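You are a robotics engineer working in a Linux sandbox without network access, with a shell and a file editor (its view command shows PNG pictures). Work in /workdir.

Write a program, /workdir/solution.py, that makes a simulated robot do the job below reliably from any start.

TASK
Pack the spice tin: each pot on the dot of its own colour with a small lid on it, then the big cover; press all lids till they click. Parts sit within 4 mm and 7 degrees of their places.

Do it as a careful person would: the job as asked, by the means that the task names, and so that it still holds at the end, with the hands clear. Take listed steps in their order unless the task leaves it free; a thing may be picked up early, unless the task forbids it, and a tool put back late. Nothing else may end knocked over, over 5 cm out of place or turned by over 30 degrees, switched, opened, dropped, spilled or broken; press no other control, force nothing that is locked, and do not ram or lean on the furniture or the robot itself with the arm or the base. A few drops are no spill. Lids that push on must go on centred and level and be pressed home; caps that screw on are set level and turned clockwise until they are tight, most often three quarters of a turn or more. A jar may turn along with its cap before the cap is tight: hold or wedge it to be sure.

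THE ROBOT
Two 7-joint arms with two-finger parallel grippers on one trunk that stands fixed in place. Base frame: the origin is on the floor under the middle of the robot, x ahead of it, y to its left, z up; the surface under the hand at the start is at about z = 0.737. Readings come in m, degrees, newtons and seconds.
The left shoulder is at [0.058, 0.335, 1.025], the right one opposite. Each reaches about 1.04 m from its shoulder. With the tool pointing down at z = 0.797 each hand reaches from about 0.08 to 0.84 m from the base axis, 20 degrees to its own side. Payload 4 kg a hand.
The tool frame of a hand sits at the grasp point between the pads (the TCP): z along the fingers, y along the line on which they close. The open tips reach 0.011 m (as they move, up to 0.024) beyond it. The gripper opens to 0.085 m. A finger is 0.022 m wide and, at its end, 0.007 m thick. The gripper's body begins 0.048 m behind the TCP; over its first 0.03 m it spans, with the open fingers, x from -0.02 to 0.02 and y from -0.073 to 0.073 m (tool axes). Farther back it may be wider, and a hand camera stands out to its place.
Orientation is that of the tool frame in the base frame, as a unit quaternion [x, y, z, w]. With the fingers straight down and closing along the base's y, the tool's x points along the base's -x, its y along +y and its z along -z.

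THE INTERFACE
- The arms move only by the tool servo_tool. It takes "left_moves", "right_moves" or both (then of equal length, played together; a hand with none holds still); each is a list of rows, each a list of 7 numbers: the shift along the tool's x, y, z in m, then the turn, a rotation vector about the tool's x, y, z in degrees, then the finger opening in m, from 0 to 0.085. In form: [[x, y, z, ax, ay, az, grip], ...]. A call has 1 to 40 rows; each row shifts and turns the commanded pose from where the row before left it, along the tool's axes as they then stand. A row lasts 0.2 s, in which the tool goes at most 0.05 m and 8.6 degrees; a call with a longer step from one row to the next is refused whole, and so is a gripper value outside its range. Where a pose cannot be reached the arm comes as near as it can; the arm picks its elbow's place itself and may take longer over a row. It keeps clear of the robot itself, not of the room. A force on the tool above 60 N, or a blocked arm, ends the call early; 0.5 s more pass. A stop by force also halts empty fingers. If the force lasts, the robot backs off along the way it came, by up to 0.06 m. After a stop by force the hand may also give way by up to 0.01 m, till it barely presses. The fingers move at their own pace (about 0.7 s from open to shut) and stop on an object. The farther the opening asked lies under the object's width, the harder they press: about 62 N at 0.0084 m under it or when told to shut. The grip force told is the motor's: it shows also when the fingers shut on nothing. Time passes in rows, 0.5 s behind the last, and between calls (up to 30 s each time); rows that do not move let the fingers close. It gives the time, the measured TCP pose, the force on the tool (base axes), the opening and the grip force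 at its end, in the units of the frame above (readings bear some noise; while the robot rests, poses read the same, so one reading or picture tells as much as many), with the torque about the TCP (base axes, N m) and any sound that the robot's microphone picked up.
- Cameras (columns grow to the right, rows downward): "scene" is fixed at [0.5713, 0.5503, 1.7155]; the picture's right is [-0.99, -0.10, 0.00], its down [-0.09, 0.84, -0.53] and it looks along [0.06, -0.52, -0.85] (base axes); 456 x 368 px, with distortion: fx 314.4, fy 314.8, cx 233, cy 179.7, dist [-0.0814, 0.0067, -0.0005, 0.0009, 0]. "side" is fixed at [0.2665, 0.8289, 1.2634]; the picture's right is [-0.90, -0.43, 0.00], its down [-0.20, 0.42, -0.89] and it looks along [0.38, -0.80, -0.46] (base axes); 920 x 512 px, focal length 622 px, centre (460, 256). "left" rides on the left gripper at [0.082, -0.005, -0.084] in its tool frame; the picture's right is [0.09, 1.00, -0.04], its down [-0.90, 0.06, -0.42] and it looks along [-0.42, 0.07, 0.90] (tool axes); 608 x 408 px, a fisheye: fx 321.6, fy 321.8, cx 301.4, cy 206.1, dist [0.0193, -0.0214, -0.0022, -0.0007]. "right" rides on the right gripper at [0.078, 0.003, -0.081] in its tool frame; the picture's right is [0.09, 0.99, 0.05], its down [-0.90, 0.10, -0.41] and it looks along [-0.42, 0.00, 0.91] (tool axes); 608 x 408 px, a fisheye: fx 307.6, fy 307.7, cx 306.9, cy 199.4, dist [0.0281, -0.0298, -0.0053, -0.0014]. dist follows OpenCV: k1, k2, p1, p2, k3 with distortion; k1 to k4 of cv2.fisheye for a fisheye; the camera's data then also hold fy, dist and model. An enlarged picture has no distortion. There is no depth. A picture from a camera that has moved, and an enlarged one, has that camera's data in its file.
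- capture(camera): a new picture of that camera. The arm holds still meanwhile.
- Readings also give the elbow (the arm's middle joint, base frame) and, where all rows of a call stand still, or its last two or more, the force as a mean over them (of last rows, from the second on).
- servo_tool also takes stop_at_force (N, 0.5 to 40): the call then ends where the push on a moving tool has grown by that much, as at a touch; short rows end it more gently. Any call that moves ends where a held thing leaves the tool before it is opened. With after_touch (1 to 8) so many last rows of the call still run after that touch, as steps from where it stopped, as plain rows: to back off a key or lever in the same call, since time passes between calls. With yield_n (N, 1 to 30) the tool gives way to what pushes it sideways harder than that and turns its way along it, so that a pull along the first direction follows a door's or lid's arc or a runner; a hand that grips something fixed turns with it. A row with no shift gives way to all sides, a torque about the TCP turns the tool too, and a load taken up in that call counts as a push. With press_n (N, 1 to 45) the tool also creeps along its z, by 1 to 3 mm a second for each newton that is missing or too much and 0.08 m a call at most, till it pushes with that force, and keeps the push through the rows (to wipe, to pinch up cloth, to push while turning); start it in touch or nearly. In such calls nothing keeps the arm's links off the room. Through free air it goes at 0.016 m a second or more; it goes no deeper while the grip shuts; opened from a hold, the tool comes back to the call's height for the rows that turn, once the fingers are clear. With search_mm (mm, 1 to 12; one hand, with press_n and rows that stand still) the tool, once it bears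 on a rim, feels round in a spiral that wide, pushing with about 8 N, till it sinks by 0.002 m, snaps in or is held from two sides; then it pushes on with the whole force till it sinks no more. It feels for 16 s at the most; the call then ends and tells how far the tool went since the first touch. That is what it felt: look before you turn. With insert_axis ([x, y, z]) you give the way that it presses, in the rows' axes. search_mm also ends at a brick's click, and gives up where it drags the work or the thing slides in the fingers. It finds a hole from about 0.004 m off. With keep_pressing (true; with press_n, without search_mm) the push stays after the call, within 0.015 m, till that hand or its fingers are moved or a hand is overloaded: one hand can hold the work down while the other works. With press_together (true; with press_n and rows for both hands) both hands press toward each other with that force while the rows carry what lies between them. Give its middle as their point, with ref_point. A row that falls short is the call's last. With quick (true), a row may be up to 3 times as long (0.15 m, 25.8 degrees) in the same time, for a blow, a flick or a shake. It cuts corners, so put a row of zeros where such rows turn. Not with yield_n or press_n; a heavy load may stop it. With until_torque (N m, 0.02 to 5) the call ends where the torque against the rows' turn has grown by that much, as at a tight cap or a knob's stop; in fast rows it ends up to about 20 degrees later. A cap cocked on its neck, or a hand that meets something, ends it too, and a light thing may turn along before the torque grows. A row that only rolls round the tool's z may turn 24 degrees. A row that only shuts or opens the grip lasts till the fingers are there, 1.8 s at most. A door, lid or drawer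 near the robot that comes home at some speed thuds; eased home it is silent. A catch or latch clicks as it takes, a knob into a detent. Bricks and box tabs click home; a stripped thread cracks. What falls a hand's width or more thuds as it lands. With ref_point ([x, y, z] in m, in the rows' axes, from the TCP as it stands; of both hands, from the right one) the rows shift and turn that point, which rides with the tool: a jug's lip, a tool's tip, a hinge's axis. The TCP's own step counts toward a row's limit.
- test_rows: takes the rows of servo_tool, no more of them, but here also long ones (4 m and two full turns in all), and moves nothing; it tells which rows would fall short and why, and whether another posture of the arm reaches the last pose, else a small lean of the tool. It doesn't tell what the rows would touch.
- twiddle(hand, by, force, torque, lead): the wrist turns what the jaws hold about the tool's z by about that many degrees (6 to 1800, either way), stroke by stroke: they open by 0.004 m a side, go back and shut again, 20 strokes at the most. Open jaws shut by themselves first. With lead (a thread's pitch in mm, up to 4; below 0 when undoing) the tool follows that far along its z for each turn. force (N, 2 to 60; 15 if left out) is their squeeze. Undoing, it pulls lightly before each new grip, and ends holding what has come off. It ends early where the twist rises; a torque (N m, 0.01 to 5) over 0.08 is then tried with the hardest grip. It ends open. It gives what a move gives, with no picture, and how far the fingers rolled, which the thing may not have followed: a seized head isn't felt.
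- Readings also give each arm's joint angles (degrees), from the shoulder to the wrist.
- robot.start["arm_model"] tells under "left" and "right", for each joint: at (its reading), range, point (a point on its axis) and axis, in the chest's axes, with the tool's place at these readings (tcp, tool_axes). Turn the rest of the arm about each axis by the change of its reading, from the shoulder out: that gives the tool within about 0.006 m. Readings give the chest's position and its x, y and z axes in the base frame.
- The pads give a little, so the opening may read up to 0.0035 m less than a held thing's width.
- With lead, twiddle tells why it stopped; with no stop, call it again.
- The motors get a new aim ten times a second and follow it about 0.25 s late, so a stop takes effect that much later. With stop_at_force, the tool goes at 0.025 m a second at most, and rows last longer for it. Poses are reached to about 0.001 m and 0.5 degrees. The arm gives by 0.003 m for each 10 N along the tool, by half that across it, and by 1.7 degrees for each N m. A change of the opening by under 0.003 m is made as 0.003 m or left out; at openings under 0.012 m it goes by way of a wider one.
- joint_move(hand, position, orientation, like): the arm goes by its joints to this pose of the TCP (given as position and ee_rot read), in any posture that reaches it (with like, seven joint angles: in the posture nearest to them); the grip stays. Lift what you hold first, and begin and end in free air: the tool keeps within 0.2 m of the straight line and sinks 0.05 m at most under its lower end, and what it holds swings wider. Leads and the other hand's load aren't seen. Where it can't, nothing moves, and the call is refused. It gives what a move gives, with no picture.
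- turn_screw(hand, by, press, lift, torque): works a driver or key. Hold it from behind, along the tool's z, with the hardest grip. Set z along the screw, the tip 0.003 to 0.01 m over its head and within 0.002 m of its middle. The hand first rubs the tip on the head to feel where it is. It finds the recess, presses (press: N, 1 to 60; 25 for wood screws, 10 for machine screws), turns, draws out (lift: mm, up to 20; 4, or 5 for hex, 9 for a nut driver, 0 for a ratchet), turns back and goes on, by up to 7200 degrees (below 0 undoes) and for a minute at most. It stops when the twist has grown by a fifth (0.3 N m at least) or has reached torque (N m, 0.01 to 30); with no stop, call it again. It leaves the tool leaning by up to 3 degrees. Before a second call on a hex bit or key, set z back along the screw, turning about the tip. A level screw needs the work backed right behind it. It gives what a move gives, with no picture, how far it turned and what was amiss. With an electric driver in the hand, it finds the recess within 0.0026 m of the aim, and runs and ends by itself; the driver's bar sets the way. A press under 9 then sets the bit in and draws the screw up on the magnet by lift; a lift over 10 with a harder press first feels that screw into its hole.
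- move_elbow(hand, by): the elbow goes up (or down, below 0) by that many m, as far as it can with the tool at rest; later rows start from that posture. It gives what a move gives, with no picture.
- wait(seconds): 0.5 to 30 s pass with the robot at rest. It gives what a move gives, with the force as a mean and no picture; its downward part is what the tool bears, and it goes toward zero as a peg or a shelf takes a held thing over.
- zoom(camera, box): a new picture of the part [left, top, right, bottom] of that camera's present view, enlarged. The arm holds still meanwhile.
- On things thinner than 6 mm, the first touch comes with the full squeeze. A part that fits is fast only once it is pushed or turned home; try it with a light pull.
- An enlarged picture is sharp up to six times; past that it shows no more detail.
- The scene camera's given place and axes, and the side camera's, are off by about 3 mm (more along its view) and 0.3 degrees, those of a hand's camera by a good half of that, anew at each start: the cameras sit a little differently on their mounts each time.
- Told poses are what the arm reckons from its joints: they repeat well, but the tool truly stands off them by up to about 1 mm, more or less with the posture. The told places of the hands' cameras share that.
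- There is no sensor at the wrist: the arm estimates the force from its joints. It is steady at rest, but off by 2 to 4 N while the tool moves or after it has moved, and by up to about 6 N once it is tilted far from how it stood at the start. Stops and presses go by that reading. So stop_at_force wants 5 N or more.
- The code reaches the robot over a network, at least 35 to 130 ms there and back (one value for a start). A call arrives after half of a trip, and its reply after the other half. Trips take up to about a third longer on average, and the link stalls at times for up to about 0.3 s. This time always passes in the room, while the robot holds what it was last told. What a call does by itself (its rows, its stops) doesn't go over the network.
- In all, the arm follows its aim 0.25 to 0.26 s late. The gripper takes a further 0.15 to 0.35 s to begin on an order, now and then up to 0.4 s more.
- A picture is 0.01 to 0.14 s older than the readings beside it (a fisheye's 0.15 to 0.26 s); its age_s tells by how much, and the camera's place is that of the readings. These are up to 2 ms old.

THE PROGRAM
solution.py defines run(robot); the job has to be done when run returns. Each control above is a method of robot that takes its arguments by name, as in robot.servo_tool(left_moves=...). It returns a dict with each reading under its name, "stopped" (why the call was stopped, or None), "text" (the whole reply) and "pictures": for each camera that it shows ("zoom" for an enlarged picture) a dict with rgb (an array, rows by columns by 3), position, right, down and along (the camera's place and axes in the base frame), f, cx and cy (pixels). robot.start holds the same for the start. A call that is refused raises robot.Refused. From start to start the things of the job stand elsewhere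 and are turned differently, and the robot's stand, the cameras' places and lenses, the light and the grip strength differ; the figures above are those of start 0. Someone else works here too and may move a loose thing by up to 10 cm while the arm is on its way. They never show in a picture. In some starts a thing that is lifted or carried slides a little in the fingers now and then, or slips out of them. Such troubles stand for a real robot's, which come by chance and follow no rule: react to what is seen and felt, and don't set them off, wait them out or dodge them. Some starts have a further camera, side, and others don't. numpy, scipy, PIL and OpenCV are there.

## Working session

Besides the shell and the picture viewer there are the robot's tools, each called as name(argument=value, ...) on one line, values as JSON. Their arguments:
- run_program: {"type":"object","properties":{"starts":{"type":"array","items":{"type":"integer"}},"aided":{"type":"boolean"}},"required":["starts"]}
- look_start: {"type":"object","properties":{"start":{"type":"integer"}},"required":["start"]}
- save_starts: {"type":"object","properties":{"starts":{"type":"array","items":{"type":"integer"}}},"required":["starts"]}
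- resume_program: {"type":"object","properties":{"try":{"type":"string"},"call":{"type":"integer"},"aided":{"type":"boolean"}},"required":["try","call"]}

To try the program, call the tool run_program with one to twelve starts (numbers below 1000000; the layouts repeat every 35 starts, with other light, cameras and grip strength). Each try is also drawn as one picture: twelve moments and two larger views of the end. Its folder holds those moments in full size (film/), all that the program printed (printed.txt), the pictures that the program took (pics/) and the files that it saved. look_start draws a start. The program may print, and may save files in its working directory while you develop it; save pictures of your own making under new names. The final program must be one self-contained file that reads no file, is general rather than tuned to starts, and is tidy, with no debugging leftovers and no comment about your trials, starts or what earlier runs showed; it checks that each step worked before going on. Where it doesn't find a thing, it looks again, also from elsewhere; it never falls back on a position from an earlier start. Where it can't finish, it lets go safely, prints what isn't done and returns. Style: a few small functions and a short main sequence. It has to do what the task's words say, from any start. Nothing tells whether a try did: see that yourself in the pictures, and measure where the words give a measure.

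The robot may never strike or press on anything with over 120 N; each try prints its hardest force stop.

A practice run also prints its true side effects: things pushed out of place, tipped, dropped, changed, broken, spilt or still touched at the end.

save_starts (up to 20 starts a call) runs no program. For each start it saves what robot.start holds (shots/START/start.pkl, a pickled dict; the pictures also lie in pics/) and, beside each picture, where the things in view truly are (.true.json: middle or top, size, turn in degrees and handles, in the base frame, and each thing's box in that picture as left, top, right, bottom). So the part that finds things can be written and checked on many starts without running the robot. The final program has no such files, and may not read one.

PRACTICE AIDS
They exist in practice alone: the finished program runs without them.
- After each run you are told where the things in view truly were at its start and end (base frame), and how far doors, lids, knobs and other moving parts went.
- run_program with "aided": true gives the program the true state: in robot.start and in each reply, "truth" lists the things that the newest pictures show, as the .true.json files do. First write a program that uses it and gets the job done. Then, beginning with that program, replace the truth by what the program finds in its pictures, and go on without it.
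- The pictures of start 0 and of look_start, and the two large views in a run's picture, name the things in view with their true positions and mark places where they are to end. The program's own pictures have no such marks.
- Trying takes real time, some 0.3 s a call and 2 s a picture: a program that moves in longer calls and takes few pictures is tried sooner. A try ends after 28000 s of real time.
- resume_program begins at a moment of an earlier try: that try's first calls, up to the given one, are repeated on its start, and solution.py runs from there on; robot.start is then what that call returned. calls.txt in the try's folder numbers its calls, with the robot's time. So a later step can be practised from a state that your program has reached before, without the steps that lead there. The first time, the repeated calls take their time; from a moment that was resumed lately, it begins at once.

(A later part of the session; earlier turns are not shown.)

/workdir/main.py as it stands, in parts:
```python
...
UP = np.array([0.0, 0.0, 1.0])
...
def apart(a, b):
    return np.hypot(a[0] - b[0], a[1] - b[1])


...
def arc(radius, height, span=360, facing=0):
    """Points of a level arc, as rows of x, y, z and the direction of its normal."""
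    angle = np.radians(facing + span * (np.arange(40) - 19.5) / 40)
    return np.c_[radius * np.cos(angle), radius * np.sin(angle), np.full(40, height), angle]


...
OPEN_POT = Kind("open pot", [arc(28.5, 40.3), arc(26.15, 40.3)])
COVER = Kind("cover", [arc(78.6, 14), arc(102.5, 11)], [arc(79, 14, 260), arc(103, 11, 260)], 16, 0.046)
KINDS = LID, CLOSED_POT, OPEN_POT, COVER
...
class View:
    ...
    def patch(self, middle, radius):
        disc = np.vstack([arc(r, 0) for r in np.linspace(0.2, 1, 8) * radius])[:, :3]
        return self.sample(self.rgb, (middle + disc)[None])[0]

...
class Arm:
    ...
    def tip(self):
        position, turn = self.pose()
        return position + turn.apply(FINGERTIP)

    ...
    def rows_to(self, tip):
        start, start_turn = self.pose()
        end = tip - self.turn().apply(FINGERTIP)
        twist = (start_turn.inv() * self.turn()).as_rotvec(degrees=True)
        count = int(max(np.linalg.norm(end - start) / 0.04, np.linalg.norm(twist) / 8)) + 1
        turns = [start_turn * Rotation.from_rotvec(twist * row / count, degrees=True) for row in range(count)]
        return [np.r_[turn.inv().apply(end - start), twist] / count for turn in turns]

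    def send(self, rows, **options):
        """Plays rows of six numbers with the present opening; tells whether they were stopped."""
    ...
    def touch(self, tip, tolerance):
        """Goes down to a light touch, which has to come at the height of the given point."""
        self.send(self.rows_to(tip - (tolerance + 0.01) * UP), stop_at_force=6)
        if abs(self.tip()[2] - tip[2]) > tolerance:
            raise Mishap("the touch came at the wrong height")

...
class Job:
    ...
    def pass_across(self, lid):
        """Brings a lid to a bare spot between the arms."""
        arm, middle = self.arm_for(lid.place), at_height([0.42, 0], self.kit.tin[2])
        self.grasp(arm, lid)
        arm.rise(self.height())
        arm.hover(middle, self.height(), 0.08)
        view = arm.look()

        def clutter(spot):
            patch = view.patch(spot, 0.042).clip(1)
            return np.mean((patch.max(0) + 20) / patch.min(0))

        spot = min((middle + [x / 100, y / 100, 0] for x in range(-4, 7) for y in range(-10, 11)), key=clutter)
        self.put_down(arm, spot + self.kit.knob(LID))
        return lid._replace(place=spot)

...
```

run_program(starts=[102,103,104,105,106,107,108,109], aided=true)

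```text
start 102: the program ran to its end; ended at 824 s after 509 calls; force stops 0; side effects: none; picture: runs/012_start102/film.png
truly, at the start (base frame, m): spice tin middle [0.58, -0.067, 0.781], turned -99.0 degrees; turmeric pot middle [0.58, 0.21, 0.772], turned -138.0 degrees; chilli pot middle [0.549, 0.145, 0.772], turned 4.0 degrees; coriander pot middle [0.759, 0.12, 0.772], turned 137.0 degrees; mustard pot middle [0.653, 0.238, 0.772], turned 107.0 degrees; salt pot middle [0.639, 0.115, 0.772], turned 96.0 degrees; cumin pot middle [0.689, 0.328, 0.772], turned -137.0 degrees; lentil pot middle [0.744, 0.205, 0.772], turned 178.0 degrees; pot lid middle [0.406, 0.156, 0.759], turned -91.0 degrees; pot lid middle [0.799, 0.301, 0.763], turned -68.0 degrees; pot lid middle [0.543, -0.268, 0.763], turned -59.0 degrees; pot lid middle [0.524, -0.355, 0.763], turned 65.0 degrees; pot lid middle [0.433, -0.334, 0.759], turned -59.0 degrees; pot lid middle [0.612, -0.282, 0.763], turned -94.0 degrees; pot lid middle [0.726, -0.271, 0.763], turned 4.0 degrees; tin cover middle [0.659, -0.419, 0.771], turned -35.0 degrees
truly, at the end (base frame, m): spice tin middle [0.581, -0.067, 0.781], turned -99.0 degrees; turmeric pot middle [0.581, -0.065, 0.772], turned -162.0 degrees; chilli pot middle [0.572, -0.126, 0.772], turned -19.0 degrees; coriander pot middle [0.759, 0.12, 0.772], turned 137.0 degrees; mustard pot middle [0.637, -0.044, 0.772], turned 83.0 degrees; salt pot middle [0.591, -0.006, 0.772], turned 84.0 degrees; cumin pot middle [0.534, -0.029, 0.772], turned -174.0 degrees; lentil pot middle [0.523, -0.089, 0.772], turned 147.0 degrees; pot lid middle [0.581, -0.065, 0.797], turned -101.0 degrees; pot lid middle [0.637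, -0.044, 0.797], turned -97.0 degrees; pot lid middle [0.591, -0.006, 0.797], turned 1.0 degrees; pot lid middle [0.523, -0.089, 0.797], turned 118.0 degrees; pot lid middle [0.461, -0.071, 0.771], turned -31.0 degrees; pot lid middle [0.534, -0.029, 0.797], turned -45.0 degrees; pot lid middle [0.572, -0.126, 0.797], turned 20.0 degrees; tin cover middle [0.659, -0.419, 0.771], turned -35.0 degrees
                                                                                                                                                                                                                                                                                                                                                                                                                                                                                                                                                                                                                                                                                                                                                                                                                                                                                                                                                                                                                                                                                                                                                                                                                                                                                                                                                                                                                                                                                                                                                                                                                                                                                                                                                                                                                                                                                                                                                                                                                                                                            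                                                                                                                                                                                                                              TROUBLES ['a part is not in sight', 'a part is not in sight', 'a part is not in sight', 'a part is not in sight', 'a part is not in sight', 'a part is not in sight'] OFF [2.0, 260.5, 1.6, 0.7, 0.8, 0.8, 1.6] LID [26, 26, 26, 26, 26, 26, 26] COVER 360.5 -10.4 TILT [('pot lid', 40)]

start 103: the program ran to its end; ended at 367 s after 218 calls; force stops 0; side effects: none; picture: runs/012_start103/film.png
truly, at the start (base frame, m): spice tin middle [0.674, 0.104, 0.765], turned -74.0 degrees; turmeric pot middle [0.742, 0.289, 0.756], turned 162.0 degrees; chilli pot middle [0.649, 0.289, 0.756], turned 98.0 degrees; coriander pot middle [0.601, 0.413, 0.756], turned -84.0 degrees; mustard pot middle [0.769, 0.353, 0.756], turned 133.0 degrees; salt pot middle [0.691, 0.489, 0.756], turned 145.0 degrees; cumin pot middle [0.7, 0.388, 0.756], turned 121.0 degrees; lentil pot middle [0.545, 0.355, 0.756], turned 119.0 degrees; pot lid middle [0.451, 0.387, 0.743], turned 33.0 degrees; pot lid middle [0.761, 0.466, 0.747], turned -96.0 degrees; pot lid middle [0.599, -0.055, 0.747], turned -104.0 degrees; pot lid middle [0.602, -0.148, 0.747], turned -45.0 degrees; pot lid middle [0.442, -0.183, 0.743], turned -132.0 degrees; pot lid middle [0.679, -0.076, 0.747], turned 76.0 degrees; pot lid middle [0.779, -0.067, 0.747], turned 169.0 degrees; tin cover middle [0.735, -0.209, 0.755], turned 63.0 degrees
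truly, at the end (base frame, m): spice tin middle [0.674, 0.103, 0.765], turned -74.0 degrees; turmeric pot middle [0.674, 0.104, 0.756], turned 146.0 degrees; chilli pot middle [0.691, 0.044, 0.756], turned 77.0 degrees; coriander pot middle [0.733, 0.09, 0.756], turned -112.0 degrees; mustard pot middle [0.716, 0.148, 0.756], turned 116.0 degrees; salt pot middle [0.657, 0.162, 0.756], turned 116.0 degrees; cumin pot middle [0.615, 0.117, 0.756], turned 94.0 degrees; lentil pot middle [0.632, 0.059, 0.756], turned 91.0 degrees; pot lid middle [0.674, 0.104, 0.781], turned 5.0 degrees; pot lid middle [0.657, 0.162, 0.781], turned -122.0 degrees; pot lid middle [0.716, 0.148, 0.781], turned -84.0 degrees; pot lid middle [0.615, 0.117, 0.781], turned -25.0 degrees; pot lid middle [0.733, 0.09, 0.781], turned -99.0 degrees; pot lid middle [0.632, 0.059, 0.781], turned 83.0 degrees; pot lid middle [0.691, 0.044, 0.781], turned -144.0 degrees; tin cover middle [0.674, 0.103, 0.806], turned 88.0 degrees
['stops so far: 1']
  MOVEERR [-0.8  0.9  2.3]
The tin is packed and all lids have clicked.
                                                                                                                                                                                                                                                                                                                                                                                                                                                                                                                                                                                                                                                                                                                                                                                                                                                                                                                                                                                                                                                                                                                                                                                                                                                                                                                                            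                                                                                                                                                                                                                                                                                                                                                                                                                                                                                                                                                                                                                                                                                                                                                                                                                                                                                                                                                                                                                                                TROUBLES [] OFF [1.0, 2.0, 1.0, 0.2, 1.2, 0.8, 0.2] LID [26, 26, 26, 26, 26, 26, 26] COVER 0.0 42.3 TILT []

start 104: the program ran to its end; ended at 412 s after 239 calls; force stops 0; side effects: none; picture: runs/012_start104/film.png
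truly, at the start (base frame, m): spice tin middle [0.694, 0.08, 0.774], turned -90.0 degrees; turmeric pot middle [0.745, 0.277, 0.764], turned 5.0 degrees; chilli pot middle [0.687, 0.493, 0.764], turned 106.0 degrees; coriander pot middle [0.575, 0.392, 0.764], turned 176.0 degrees; mustard pot middle [0.764, 0.352, 0.764], turned -131.0 degrees; salt pot middle [0.669, 0.261, 0.764], turned -18.0 degrees; cumin pot middle [0.581, 0.294, 0.764], turned 122.0 degrees; lentil pot middle [0.654, 0.386, 0.764], turned -127.0 degrees; pot lid middle [0.609, 0.497, 0.755], turned 81.0 degrees; pot lid middle [0.807, 0.463, 0.755], turned -19.0 degrees; pot lid middle [0.582, -0.104, 0.755], turned 96.0 degrees; pot lid middle [0.61, -0.182, 0.755], turned 77.0 degrees; pot lid middle [0.488, -0.148, 0.751], turned 78.0 degrees; pot lid middle [0.677, -0.076, 0.755], turned 126.0 degrees; pot lid middle [0.8, -0.073, 0.755], turned 140.0 degrees; tin cover middle [0.758, -0.243, 0.763], turned -20.0 degrees
truly, at the end (base frame, m): spice tin middle [0.694, 0.079, 0.774], turned -90.0 degrees; turmeric pot middle [0.694, 0.079, 0.765], turned -12.0 degrees; chilli pot middle [0.694, 0.012, 0.765], turned 65.0 degrees; coriander pot middle [0.752, 0.046, 0.765], turned 147.0 degrees; mustard pot middle [0.751, 0.113, 0.765], turned -150.0 degrees; salt pot middle [0.693, 0.147, 0.765], turned -28.0 degrees; cumin pot middle [0.636, 0.112, 0.765], turned 106.0 degrees; lentil pot middle [0.636, 0.045, 0.765], turned -158.0 degrees; pot lid middle [0.694, 0.079, 0.792], turned 43.0 degrees; pot lid middle [0.636, 0.045, 0.792], turned -56.0 degrees; pot lid middle [0.751, 0.113, 0.792], turned 124.0 degrees; pot lid middle [0.636, 0.112, 0.792], turned 103.0 degrees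; pot lid middle [0.752, 0.046, 0.792], turned 102.0 degrees; pot lid middle [0.693, 0.147, 0.792], turned 144.0 degrees; pot lid middle [0.694, 0.012, 0.792], turned 177.0 degrees; tin cover middle [0.694, 0.079, 0.82], turned 6.0 degrees
['stops so far: 1']
  MOVEERR [-1.8  1.   1.5]
The tin is packed and all lids have clicked.
                                                                                                                                                                                                                                                                                                                                                                                                                                                                                                                                                                                                                                                                                                                                                                                                                                                                                                                                                                                                                                                                                                                                                                                                                                                                                                                                                                                                                                                                                                                                                                                                                                                                                                                                                                                                                                                                                                                                                                                                                                                                                                                                                    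                                                                                                                                                                                                                                        TROUBLES [] OFF [0.0, 0.7, 1.4, 1.2, 0.7, 0.5, 0.3] LID [25, 25, 25, 25, 25, 25, 25] COVER 0.0 43.4 TILT []

start 105: the program ran to its end; ended at 460 s after 264 calls; force stops 0; side effects: none; picture: runs/012_start105/film.png
truly, at the start (base frame, m): spice tin middle [0.671, -0.038, 0.768], turned -118.0 degrees; turmeric pot middle [0.57, 0.298, 0.76], turned -92.0 degrees; chilli pot middle [0.748, 0.269, 0.76], turned 177.0 degrees; coriander pot middle [0.76, 0.16, 0.76], turned 92.0 degrees; mustard pot middle [0.65, 0.295, 0.76], turned -56.0 degrees; salt pot middle [0.69, 0.162, 0.76], turned 132.0 degrees; cumin pot middle [0.684, 0.383, 0.76], turned 179.0 degrees; lentil pot middle [0.561, 0.166, 0.76], turned -84.0 degrees; pot lid middle [0.582, 0.383, 0.751], turned -134.0 degrees; pot lid middle [0.793, 0.355, 0.751], turned 142.0 degrees; pot lid middle [0.564, -0.245, 0.751], turned -166.0 degrees; pot lid middle [0.569, -0.322, 0.751], turned -132.0 degrees; pot lid middle [0.597, -0.411, 0.751], turned 66.0 degrees; pot lid middle [0.644, -0.202, 0.751], turned 64.0 degrees; pot lid middle [0.724, -0.188, 0.751], turned 84.0 degrees; tin cover middle [0.714, -0.337, 0.759], turned -66.0 degrees
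truly, at the end (base frame, m): spice tin middle [0.675, -0.039, 0.768], turned -118.0 degrees; turmeric pot middle [0.675, -0.038, 0.76], turned -119.0 degrees; chilli pot middle [0.647, -0.091, 0.76], turned 147.0 degrees; coriander pot middle [0.706, -0.089, 0.76], turned 72.0 degrees; mustard pot middle [0.735, -0.036, 0.76], turned -81.0 degrees; salt pot middle [0.702, 0.015, 0.76], turned 122.0 degrees; cumin pot middle [0.643, 0.013, 0.76], turned 145.0 degrees; lentil pot middle [0.615, -0.041, 0.76], turned -99.0 degrees; pot lid middle [0.675, -0.038, 0.784], turned -170.0 degrees; pot lid middle [0.735, -0.036, 0.784], turned 111.0 degrees; pot lid middle [0.702, 0.015, 0.784], turned -127.0 degrees; pot lid middle [0.615, -0.041, 0.784], turned -89.0 degrees; pot lid middle [0.706, -0.089, 0.784], turned 113.0 degrees; pot lid middle [0.643, 0.013, 0.784], turned 77.0 degrees; pot lid middle [0.647, -0.091, 0.784], turned 130.0 degrees; tin cover middle [0.675, -0.039, 0.809], turned -40.0 degrees
114   0  58   1] []
  MOVEERR [-1.2  0.7  1.5]
The tin is packed and all lids have clicked.
                                                                                                                                                                                                                                                                                                                                                                                                                                                                                                                                                                                                                                                                                                                                                                                                                                                                                                                                                                                                                                                                                                                                                                                                                                                                                                                               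                                                                                                                                                                                                                                                                                                                                                                                                                                                                                                                                                                                                                                                                                                                                                                                                                                                                                                                                                                                                                                                             TROUBLES [] OFF [1.0, 1.5, 0.9, 1.5, 0.9, 0.3, 1.3] LID [25, 25, 25, 25, 25, 25, 25] COVER 0.0 43.2 TILT []

start 106: the program ran to its end; ended at 407 s after 251 calls; force stops 0; side effects: none; picture: runs/012_start106/film.png
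truly, at the start (base frame, m): spice tin middle [0.647, -0.113, 0.781], turned -154.0 degrees; turmeric pot middle [0.758, 0.158, 0.773], turned -137.0 degrees; chilli pot middle [0.571, 0.118, 0.773], turned 107.0 degrees; coriander pot middle [0.568, 0.205, 0.773], turned -134.0 degrees; mustard pot middle [0.669, 0.098, 0.773], turned 173.0 degrees; salt pot middle [0.69, 0.194, 0.773], turned -95.0 degrees; cumin pot middle [0.75, 0.083, 0.773], turned 34.0 degrees; lentil pot middle [0.7, 0.287, 0.773], turned -158.0 degrees; pot lid middle [0.598, 0.326, 0.764], turned -88.0 degrees; pot lid middle [0.797, 0.273, 0.764], turned -145.0 degrees; pot lid middle [0.591, -0.265, 0.764], turned 84.0 degrees; pot lid middle [0.565, -0.336, 0.764], turned 117.0 degrees; pot lid middle [0.43, -0.362, 0.76], turned 143.0 degrees; pot lid middle [0.665, -0.264, 0.764], turned 86.0 degrees; pot lid middle [0.768, -0.309, 0.764], turned 40.0 degrees; tin cover middle [0.694, -0.43, 0.772], turned 34.0 degrees
truly, at the end (base frame, m): spice tin middle [0.647, -0.113, 0.781], turned -154.0 degrees; turmeric pot middle [0.647, -0.113, 0.772], turned -160.0 degrees; chilli pot middle [0.593, -0.139, 0.772], turned 86.0 degrees; coriander pot middle [0.642, -0.173, 0.772], turned -164.0 degrees; mustard pot middle [0.697, -0.146, 0.772], turned 154.0 degrees; salt pot middle [0.701, -0.086, 0.772], turned -116.0 degrees; cumin pot middle [0.651, -0.052, 0.772], turned 21.0 degrees; lentil pot middle [0.596, -0.079, 0.772], turned 168.0 degrees; pot lid middle [0.647, -0.112, 0.797], turned -124.0 degrees; pot lid middle [0.701, -0.086, 0.797], turned -173.0 degrees; pot lid middle [0.596, -0.079, 0.797], turned 113.0 degrees; pot lid middle [0.593, -0.139, 0.797], turned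 138.0 degrees; pot lid middle [0.651, -0.052, 0.797], turned -170.0 degrees; pot lid middle [0.642, -0.173, 0.797], turned 69.0 degrees; pot lid middle [0.697, -0.146, 0.797], turned 55.0 degrees; tin cover middle [0.647, -0.113, 0.822], turned 63.0 degrees
114   0  58   1] []
  MOVEERR [-1.   1.3  0.3]
The tin is packed and all lids have clicked.
                                                                                                                                                                                                                                                                                                                                                                                                                                                                                                                                                                                                                                                                                                                                                                                                                                                                                                                                                                                                                                                                                                                                                                                                                                                                                                                                                                                                                                                                                                                                                                                                                                                                                                                                                                                                                                                                                                                                                                                                                                                                                                                                 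                                                                                                                                                                                                                                                           TROUBLES [] OFF [0.0, 1.3, 1.5, 1.1, 0.3, 0.3, 1.4] LID [26, 26, 26, 26, 26, 26, 26] COVER 0.0 42.5 TILT []

start 107: the program ran to its end; ended at 496 s after 284 calls; force stops 0; side effects: none; picture: runs/012_start107/film.png
truly, at the start (base frame, m): spice tin middle [0.713, -0.027, 0.78], turned -100.0 degrees; turmeric pot middle [0.673, 0.168, 0.771], turned -83.0 degrees; chilli pot middle [0.741, 0.312, 0.771], turned 149.0 degrees; coriander pot middle [0.542, 0.284, 0.771], turned 36.0 degrees; mustard pot middle [0.595, 0.137, 0.771], turned -1.0 degrees; salt pot middle [0.765, 0.207, 0.771], turned -162.0 degrees; cumin pot middle [0.652, 0.276, 0.771], turned 106.0 degrees; lentil pot middle [0.621, 0.374, 0.771], turned -80.0 degrees; pot lid middle [0.462, 0.185, 0.758], turned -148.0 degrees; pot lid middle [0.713, 0.383, 0.762], turned 153.0 degrees; pot lid middle [0.626, -0.21, 0.762], turned -30.0 degrees; pot lid middle [0.643, -0.296, 0.762], turned -122.0 degrees; pot lid middle [0.633, -0.416, 0.762], turned -49.0 degrees; pot lid middle [0.698, -0.21, 0.762], turned -19.0 degrees; pot lid middle [0.805, -0.175, 0.762], turned 171.0 degrees; tin cover middle [0.79, -0.345, 0.77], turned 162.0 degrees
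truly, at the end (base frame, m): spice tin middle [0.718, -0.028, 0.78], turned -100.0 degrees; turmeric pot middle [0.718, -0.027, 0.771], turned -97.0 degrees; chilli pot middle [0.707, -0.09, 0.771], turned 117.0 degrees; coriander pot middle [0.767, -0.069, 0.771], turned 6.0 degrees; mustard pot middle [0.778, -0.007, 0.771], turned -17.0 degrees; salt pot middle [0.73, 0.035, 0.771], turned -176.0 degrees; cumin pot middle [0.669, 0.014, 0.771], turned 84.0 degrees; lentil pot middle [0.659, -0.049, 0.771], turned -116.0 degrees; pot lid middle [0.718, -0.027, 0.797], turned -156.0 degrees; pot lid middle [0.73, 0.035, 0.797], turned 124.0 degrees; pot lid middle [0.669, 0.014, 0.797], turned 18.0 degrees; pot lid middle [0.707, -0.09, 0.797], turned -66.0 degrees; pot lid middle [0.778, -0.007, 0.797], turned -15.0 degrees; pot lid middle [0.659, -0.049, 0.797], turned 18.0 degrees; pot lid middle [0.767, -0.069, 0.797], turned -179.0 degrees; tin cover middle [0.718, -0.028, 0.823], turned -172.0 degrees
['stops so far: 1']
  MOVEERR [-0.8  0.9  1.4]
The tin is packed and all lids have clicked.
                                                                                                                                                                                                                                                                                                                                                                                                                                                                                                                                                                                                                                                                                                                                                                                                                                                                                                                                                                                                                                                                                                                                                                                                                                                                                                                              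                                                                                                                                                                                                                                                                                                                                                                                                                                                                                                                                                                                                                                                                                                                                                                                                                                                                                                                                                                                                                                                              TROUBLES [] OFF [1.0, 0.6, 1.2, 0.9, 0.7, 1.9, 1.5] LID [26, 26, 26, 26, 26, 26, 26] COVER 0.0 42.4 TILT []

start 108: the program ran to its end; ended at 564 s after 339 calls; force stops 0; side effects: none; picture: runs/012_start108/film.png
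truly, at the start (base frame, m): spice tin middle [0.678, 0.0, 0.768], turned -78.0 degrees; turmeric pot middle [0.729, 0.372, 0.76], turned -1.0 degrees; chilli pot middle [0.719, 0.297, 0.76], turned 67.0 degrees; coriander pot middle [0.568, 0.216, 0.76], turned -105.0 degrees; mustard pot middle [0.833, 0.236, 0.76], turned -141.0 degrees; salt pot middle [0.685, 0.186, 0.76], turned 30.0 degrees; cumin pot middle [0.622, 0.33, 0.76], turned 104.0 degrees; lentil pot middle [0.783, 0.163, 0.76], turned 162.0 degrees; pot lid middle [0.517, 0.316, 0.747], turned 53.0 degrees; pot lid middle [0.866, 0.319, 0.751], turned -126.0 degrees; pot lid middle [0.576, -0.184, 0.751], turned -33.0 degrees; pot lid middle [0.589, -0.284, 0.751], turned -42.0 degrees; pot lid middle [0.423, -0.314, 0.747], turned -157.0 degrees; pot lid middle [0.646, -0.164, 0.751], turned 144.0 degrees; pot lid middle [0.76, -0.154, 0.751], turned -124.0 degrees; tin cover middle [0.737, -0.305, 0.759], turned 127.0 degrees
truly, at the end (base frame, m): spice tin middle [0.678, 0.001, 0.768], turned -78.0 degrees; turmeric pot middle [0.677, 0.001, 0.76], turned -33.0 degrees; chilli pot middle [0.69, -0.057, 0.76], turned 39.0 degrees; coriander pot middle [0.735, -0.017, 0.76], turned -127.0 degrees; mustard pot middle [0.722, 0.042, 0.76], turned -157.0 degrees; salt pot middle [0.665, 0.06, 0.76], turned 19.0 degrees; cumin pot middle [0.62, 0.018, 0.76], turned 75.0 degrees; lentil pot middle [0.634, -0.04, 0.76], turned 142.0 degrees; pot lid middle [0.677, 0.001, 0.784], turned 28.0 degrees; pot lid middle [0.62, 0.018, 0.784], turned -154.0 degrees; pot lid middle [0.722, 0.042, 0.784], turned -12.0 degrees; pot lid middle [0.634, -0.04, 0.784], turned 11.0 degrees; pot lid middle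 [0.735, -0.017, 0.784], turned -136.0 degrees; pot lid middle [0.665, 0.06, 0.784], turned 160.0 degrees; pot lid middle [0.69, -0.057, 0.784], turned -78.0 degrees; tin cover middle [0.746, -0.307, 0.759], turned 127.0 degrees
                                                                                                                                                                                                                                                                                                                                                                                                                                                                                                                                                                                                                                                                                                                                                                                                                                                                                                                                                                                                                                                                                                                                                                                                                                                                                                                                                                                                                                                                                                                                                                                                                                                                                                                                                                                                                                                                                                                                                                                                                                                                                                                                                                                                                                                           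                               TROUBLES ['the touch came at the wrong height', 'the touch came at the wrong height', 'the touch came at the wrong height', 'the touch came at the wrong height', 'the touch came at the wrong height'] OFF [1.0, 0.5, 1.0, 0.6, 1.8, 1.0, 0.8] LID [25, 25, 25, 25, 25, 25, 25] COVER 315.4 -9.5 TILT []

start 109: the program ran to its end; ended at 484 s after 294 calls; force stops 0; side effects: none; picture: runs/012_start109/film.png
truly, at the start (base frame, m): spice tin middle [0.663, -0.034, 0.767], turned -98.0 degrees; turmeric pot middle [0.662, 0.317, 0.758], turned -92.0 degrees; chilli pot middle [0.515, 0.172, 0.758], turned 111.0 degrees; coriander pot middle [0.626, 0.24, 0.758], turned 84.0 degrees; mustard pot middle [0.71, 0.229, 0.758], turned -2.0 degrees; salt pot middle [0.54, 0.254, 0.758], turned 132.0 degrees; cumin pot middle [0.622, 0.158, 0.758], turned 26.0 degrees; lentil pot middle [0.711, 0.159, 0.758], turned 172.0 degrees; pot lid middle [0.571, 0.364, 0.749], turned -26.0 degrees; pot lid middle [0.733, 0.335, 0.749], turned 32.0 degrees; pot lid middle [0.553, -0.242, 0.749], turned -128.0 degrees; pot lid middle [0.544, -0.325, 0.749], turned 138.0 degrees; pot lid middle [0.561, -0.43, 0.749], turned 113.0 degrees; pot lid middle [0.633, -0.226, 0.749], turned -51.0 degrees; pot lid middle [0.714, -0.217, 0.749], turned 66.0 degrees; tin cover middle [0.68, -0.355, 0.757], turned -37.0 degrees
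truly, at the end (base frame, m): spice tin middle [0.664, -0.034, 0.767], turned -98.0 degrees; turmeric pot middle [0.663, -0.035, 0.758], turned -123.0 degrees; chilli pot middle [0.654, -0.098, 0.758], turned 85.0 degrees; coriander pot middle [0.715, -0.074, 0.758], turned 60.0 degrees; mustard pot middle [0.723, -0.011, 0.758], turned -20.0 degrees; salt pot middle [0.673, 0.029, 0.758], turned 116.0 degrees; cumin pot middle [0.613, 0.006, 0.758], turned 13.0 degrees; lentil pot middle [0.605, -0.058, 0.758], turned 151.0 degrees; pot lid middle [0.663, -0.035, 0.784], turned -61.0 degrees; pot lid middle [0.723, -0.011, 0.784], turned 4.0 degrees; pot lid middle [0.673, 0.029, 0.784], turned -90.0 degrees; pot lid middle [0.605, -0.058, 0.784], turned 176.0 degrees; pot lid middle [0.654, -0.098, 0.784], turned 145.0 degrees; pot lid middle [0.613, 0.006, 0.784], turned -19.0 degrees; pot lid middle [0.715, -0.074, 0.784], turned 99.0 degrees; tin cover middle [0.664, -0.034, 0.81], turned -9.0 degrees
 MOVEERR [0.4 0.4 0.1]
The tin is packed and all lids have clicked.
                                                                                                                                                                                                                                                                                                                                                                                                                                                                                                                                                                                                                                                                                                                                                                                                                                                                                                                                                                                                                                                                                                                                                                                                                                                                                                                                                         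                                                                                                                                                                                                                                                                                                                                                                                                                                                                                                                                                                                                                                                                                                                                                                                                                                                                                                                                                                                                                                   TROUBLES ['a part is not in sight'] OFF [1.4, 0.1, 1.7, 1.2, 0.1, 1.1, 1.0] LID [25, 25, 25, 25, 25, 25, 25] COVER 0.0 42.1 TILT []
```

```bash
cd /workdir && cat > st.py <<'E'
import re,glob,sys,numpy as np
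np.set_printoptions(precision=1,suppress=True,linewidth=200)
D={}
for f in sorted(sum([glob.glob(f'runs/{a}*/printed.txt') for a in sys.argv[1:]],[])):
    prev=''
    for l in open(f):
        m=re.match(r'  (TOUCH .*?|MOVEERR) \[(.*?)\]',l)
        if m: D.setdefault(m.group(1),[]).append([float(x) for x in m.group(2).split()])
        m=re.match(r'  (FIT \w+) score=(\S+) .* d=\[(.*?)\]',l)
        if m: D.setdefault(m.group(1)+' '+prev,[]).append([float(x) for x in m.group(3).split()]+[100*float(m.group(2))])
        m=re.match(r'  TIN (\S+)',l)
        if m: D.setdefault('TIN '+prev,[]).append([100*float(m.group(1))])
        if l[:2] in('l ','r '): prev=l.split()[1]+' w'+str(round(float(re.search(r' w=(\S+)',l).group(1))/.013))
for k,v in sorted(D.items()): v=np.array(v);print(k,len(v),'mean',v.mean(0),'sd',v.std(0),'min',v.min(0),'max',v.max(0))
E
python3 st.py 011 012; grep -B14 -m1 Trouble runs/012_start102/printed.txt | grep -v MOVEERR| cut -c1-200;echo; grep -B14 -m1 Trouble runs/012_start109/printed.txt | grep -v MOVEERR| cut -c1-200; echo; grep -B6 -m1 Trouble runs/012_start108/printed.txt | grep -v MOVEERR| cut -c1-200
```

```text
FIT grasp close>grasp>move w4 12 mean [ -0.1  -0.   -0.  121.6] sd [0.2 0.1 0.5 7.4] min [ -0.6  -0.3  -0.8 107. ] max [  0.2   0.2   0.7 138. ]
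FIT grasp pass_across>grasp>move w2 27 mean [ -0.1   0.1  -2.1 119. ] sd [0.4 0.3 0.7 7.9] min [ -0.7  -0.6  -3.8 108. ] max [  1.    0.7  -1.3 136. ]
FIT grasp put_lid_on>grasp>move w2 75 mean [  0.1  -0.   -1.3 111.6] sd [ 1.1  0.6  1.9 25.5] min [-2.7 -1.2 -3.4  6. ] max [  7.    4.4   9.2 132. ]
FIT lower lower>hover>move w1 137 mean [ -0.3   0.3  -2.7 131.3] sd [ 0.9  1.2  1.9 10.8] min [ -3.   -2.6  -9.5 101. ] max [  2.2   3.1   4.3 160. ]
FIT lower lower>hover>move w2 7 mean [ -0.7   1.5   2.6 116.4] sd [ 0.6  1.   1.4 10. ] min [-1.4 -0.3  0.7 99. ] max [  0.7   2.7   4.7 130. ]
FIT pack let_go>rise>move w2 66 mean [  0.3   0.1   0.4 112.5] sd [0.5 0.6 1.  8.5] min [-0.9 -1.2 -2.  90. ] max [  1.3   1.3   3.2 130. ]
MOVEERR 1531 mean [-0.  -0.  -0.1] sd [0.6 0.5 0.6] min [-2.6 -2.  -2.8] max [2.6 2.  2.3]
TIN let_go>rise>move w2 66 mean [101.3] sd [17.9] min [64.5] max [132.4]
TIN lower>hover>move w1 66 mean [102.2] sd [21.2] min [53.6] max [147.9]
TIN lower>hover>move w2 7 mean [78.1] sd [4.4] min [71.4] max [85.8]
TIN measure_tin>hover>move w7 30 mean [147.9] sd [7.8] min [131.8] max [161.1]
TIN sweep>hover>move w7 45 mean [79.] sd [48.6] min [13.1] max [156.5]
TOUCH grasp cover 12 mean [ 0.6 -0.  -7.6] sd [0.6 0.2 2.6] min [ -0.4  -0.4 -10.7] max [ 1.4  0.2 -3.7]
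TOUCH grasp small lid 98 mean [ 0.2 -0.1 -1. ] sd [0.5 0.4 1.7] min [-1.  -1.6 -6.9] max [1.3 0.9 2.4]
TOUCH lower closed pot 66 mean [ 0.4 -0.1 -1.5] sd [0.5 0.4 1.1] min [-0.8 -1.1 -3.6] max [1.7 0.9 1. ]
TOUCH lower cover 7 mean [ 0.2 -0.1 -2.1] sd [0.6 0.2 0.6] min [-0.9 -0.5 -3.2] max [ 1.   0.3 -1.1]
TOUCH lower small lid 66 mean [ 0.2 -0.1 -0.8] sd [0.4 0.4 0.8] min [-0.5 -1.  -2.5] max [1.1 0.9 1.1]
TOUCH put_down  32 mean [0.  0.1 2.7] sd [ 0.5  0.5 10.2] min [-0.7 -0.9 -1.5] max [ 1.5  1.4 58.9]
  LOOK 25
r put_down>hover>move t=143.9 tip=[ 0.4608 -0.0705  0.8449] h=34 l=5  F=[-0.4, 1.2, 0.3] w=0.0131 J=[ 16  34 -25 100  20  46 -16] []
r pass_across>put_down>touch t=145.9 tip=[ 0.4602 -0.0707  0.8172] h=34 l=5  F=[1.9, 1.4, 1.9] w=0.0131 J=[ 17  36 -24 102  21  42 -18] ['stopped in row 1 (right hand): the force on the tool changed b
  TOUCH put_down  [ 0.2 -0.7 58.9] lean=5
r put_down>let_go>grip t=147.1 tip=[ 0.4602 -0.0707  0.8171] h=34 l=5  F=[1.9, 1.4, 2.0] w=0.0281 J=[ 17  36 -24 102  21  42 -18] []
r let_go>rise>move t=148.4 tip=[ 0.4607 -0.0699  0.8801] h=34 l=5  F=[0.6, 1.5, 1.3] w=0.0281 J=[ 15  31 -26  97  18  51 -15] []
r park>hover>move t=151.2 tip=[ 0.3796 -0.4002  0.9705] h=-11 l=5  F=[-0.1, 2.0, 1.6] w=0.0281 J=[-21   3  -9 114   0  58   1] []
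l grasp>hover>move t=154.8 tip=[ 0.4306 -0.0625  0.847 ] h=-15 l=5  F=[0.0, 0.5, -0.4] w=0.0288 J=[ 34  40 -23  86  22  54 -49] []
  LOOK 26
Trouble: a part is not in sight.

l grasp>hover>move t=216.6 tip=[ 0.459  -0.0778  0.8312] h=-46 l=5  F=[0.7, -0.2, -0.6] w=0.0292 J=[ 34  44 -22  81  19  53 -14] []
  LOOK 32
l grasp>hover>move t=218.0 tip=[ 0.4808 -0.1004  0.8315] h=-46 l=5  F=[-0.5, 1.3, -1.1] w=0.0292 J=[ 35  48 -21  73  19  57 -12] []
l put_lid_on>grasp>move t=219.3 tip=[ 0.4803 -0.1002  0.7771] h=-46 l=5  F=[-1.1, 0.6, -0.7] w=0.0292 J=[ 35  52 -20  76  20  50 -14] []
  LOOK 33
  FIT grasp score=0.06 at=[ 0.4777 -0.0995  0.7375] d=[-2.7  0.5  3.1]
l grasp>rise>move t=220.9 tip=[ 0.4801 -0.1002  0.8315] h=-46 l=5  F=[0.0, 0.7, -0.9] w=0.0292 J=[ 34  48 -23  73  20  57 -14] []
l grasp>hover>move t=222.0 tip=[ 0.4572 -0.0772  0.8317] h=-46 l=5  F=[0.3, -0.2, -0.8] w=0.0295 J=[ 32  44 -23  81  20  53 -14] []
  LOOK 34
Trouble: a part is not in sight.

r close>grasp>move t=405.8 tip=[ 0.7456 -0.3053  0.7949] h=2 l=5  F=[-0.1, 0.8, 0.8] w=0.046 J=[ 3 60  4 50 -4 65  2] []
  LOOK 53
  FIT grasp score=1.19 at=[ 0.7444 -0.3055  0.7475] d=[-0.6  0.2 -0.5]
r close>grasp>touch t=408.8 tip=[ 0.7448 -0.3053  0.7521] h=2 l=5  F=[0.0, 0.3, 0.9] w=0.046 J=[ 3 63  4 52 -4 60  3] ['stopped in row 2 (right hand): the force on the tool changed by as much as was a
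  TOUCH grasp cover [  0.4   0.2 -10.5] lean=5
Trouble: the touch came at the wrong height.
```

```bash
cd /workdir && python3 - <<'E'
s=open('main.py').read()
def rep(a,b):
    global s
    assert s.count(a)==1,a
    s=s.replace(a,b)
rep("arc(103, 11, 260)], 16, 0.046)","arc(103, 11, 260)], 11, 0.046)")
rep("""        self.send(self.rows_to(tip - (tolerance + 0.01) * UP), stop_at_force=6)
        if abs(self.tip()[2] - tip[2]) > tolerance:
""","""        if not self.send(self.rows_to(tip - 0.02 * UP), stop_at_force=6) or self.tip()[2] > tip[2] + tolerance:
""")
rep("""            return np.mean((patch.max(0) + 20) / patch.min(0))
""","""            return np.mean((patch.max(0) + 20) / patch.min(0)) + 100 * max(0, 0.17 - apart(spot, self.kit.tin))
""")
rep("for x in range(-4, 7) for y in range(-10, 11)","for x in range(-6, 7) for y in range(-12, 13)")
open('main.py','w').write(s)
E
cat main.py dbg.py > solution.py; python3 -c "import solution"; grep -n -B6 -A4 -m1 -E "left the|slip|thud" runs/006_start9/printed.txt | cut -c1-330; python3 - <<'E'
import re,glob
for f in sorted(glob.glob('runs/01[12]*/printed.txt')):
    print(f[5:-12],' '.join(m.split()[2] for m in re.findall(r'FIT lower .* d=\[(.*?)\]',open(f).read())))
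E
```

```text
208-r  t=292.0 tip=[0.421  0.0211 0.8494] tilt=7 err=[ 0.   1.1 -0.6] 0.1 F=[2.2, -0.3, 2.0] w=0.036 J=[ 32  33 -19  98  15  44 -13] []
209-r close t=293.5 tip=[0.4167 0.0735 0.7828] tilt=7 err=[-0.4  0.5 -0.2] 0.3 F=[0.2, 0.9, 2.8] w=0.036 J=[ 38  43 -17  94  19  38 -15] []
210-r down t=294.4 tip=[0.417  0.0739 0.7598] tilt=7 err=[-0.1  0.9 -0.3] 0.3 F=[0.7, 0.8, 1.7] w=0.036 J=[ 39  45 -16  95  20  35 -16] []
211-r grip t=295.6 tip=[0.417  0.0737 0.7602] tilt=7 err=[-0.   0.4  0.2] 0.3 F=[0.8, 0.1, 4.5] w=0.0132 J=[ 39  45 -15  95  19  35 -16] []
212-  INHAND [-1.1  1.7 10.8] tilt 0 w 0.0132 [0.415, 0.074, 0.76]
213-r lift t=296.8 tip=[0.4167 0.0728 0.8505] tilt=7 err=[-0.4 -0.2  0.5] 0.3 F=[0.6, -0.5, 1.2] w=0.0132 J=[ 36  37 -20  91  17  48 -14] []
214:r carry t=299.8 tip=[ 0.6791 -0.3247  0.8497] tilt=7 err=[ 0.2 -0.7 -0.3] 0.4 F=[0.4, -0.6, 1.3] w=0.0 J=[-4 46 -8 71  6 56 -4] ['stopped in row 12 (right hand): the held thing left the tool; the commanded pose is now th']
215-  LOST pot lid [ 0.67907426 -0.32474584  0.84972011] [('cumin pot', [0.744, -0.323, 0.773], 0), ('lentil pot', [0.659, -0.335, 0.773], 0), ('pot lid', [0.71, -0.268, 0.766], 156)]
216-  LOST2 pot lid [ 0.67907426 -0.32474584  0.84972011] [('cumin pot', [0.744, -0.323, 0.773], 0), ('lentil pot', [0.659, -0.335, 0.773], 0), ('pot lid', [0.707, -0.263, 0.766], 150)]
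217-l  t=303.9 tip=[0.3623 0.38   0.9695] tilt=0 err=[ 0.9 -0.4 -0.6] 0.5 F=[-0.2, -0.4, -1.1] w=0.0504 J=[  3   3  13 114  -1  63   2] []
218-l park t=304.6 tip=[0.361  0.3794 0.9697] tilt=0 err=[ 0.9 -0.7 -0.3] 0.5 F=[0.6, -0.3, -1.1] w=0.0504 J=[  3   3  13 114  -1  63   2] []
011_start101 -3.5 -3.7 -4.1 -4.1 -3.8 -5.3 -3.8 -3.7 -4.1 -3.7 -3.5 -4.4 -4.9 -5.3 2.2
011_start61 -1.3 -1.9 -2.3 -0.1 -2.6 -3.8 -0.8 -0.5 -2.6 -3.1 -2.6 -2.2 -3.1
012_start102 -3.8 -3.4 -4.4 -2.8 -1.9 -4. -3.5 -3.1 -3.8 -9.1 -2.2 -3.7
012_start103 -1. -1.1 -1.3 -0.8 -1.3 -1.4 -2.3 -1.3 -1.9 -1.4 -2.3 -1.9 -1.9 -1.3 0.7
012_start104 -0.5 -0.8 -4.4 -6.1 -0.8 -0.5 -0.1 -1.3 -3.1 -3.8 -1.9 -1.9 -0.8 -0.5 0.7
012_start105 -2.6 -3.1 -3.5 -3.5 -2.3 -2.8 -3.8 -4.3 -2.3 -2.2 -3.1 -2.2 -8.5 -9.5 4.1
012_start106 -3.1 -3.1 -3.1 -3.8 -1.9 -3.1 -2.6 -3.1 -0.8 -1. -0.5 -0.5 -0.8 -1.1 2.9
012_start107 -3.1 -3.8 1.6 -0.8 -2.3 -3.1 -2.6 -3.1 -2.6 -3.4 -3.5 -4.9 1.1 -0.5 4.7
012_start108 -3.5 -3.7 4.3 4.1 -4.4 -4.9 -3.8 -4.4 -4.7 -5.3 -4.4 -4. -3.8 -3.1
012_start109 -2.6 -2.6 -2.6 -3.1 -3.5 -3.1 -1.9 -2.3 -2.6 -3.1 -0.8 -0.5 -3.7 -3.8 2.9
```

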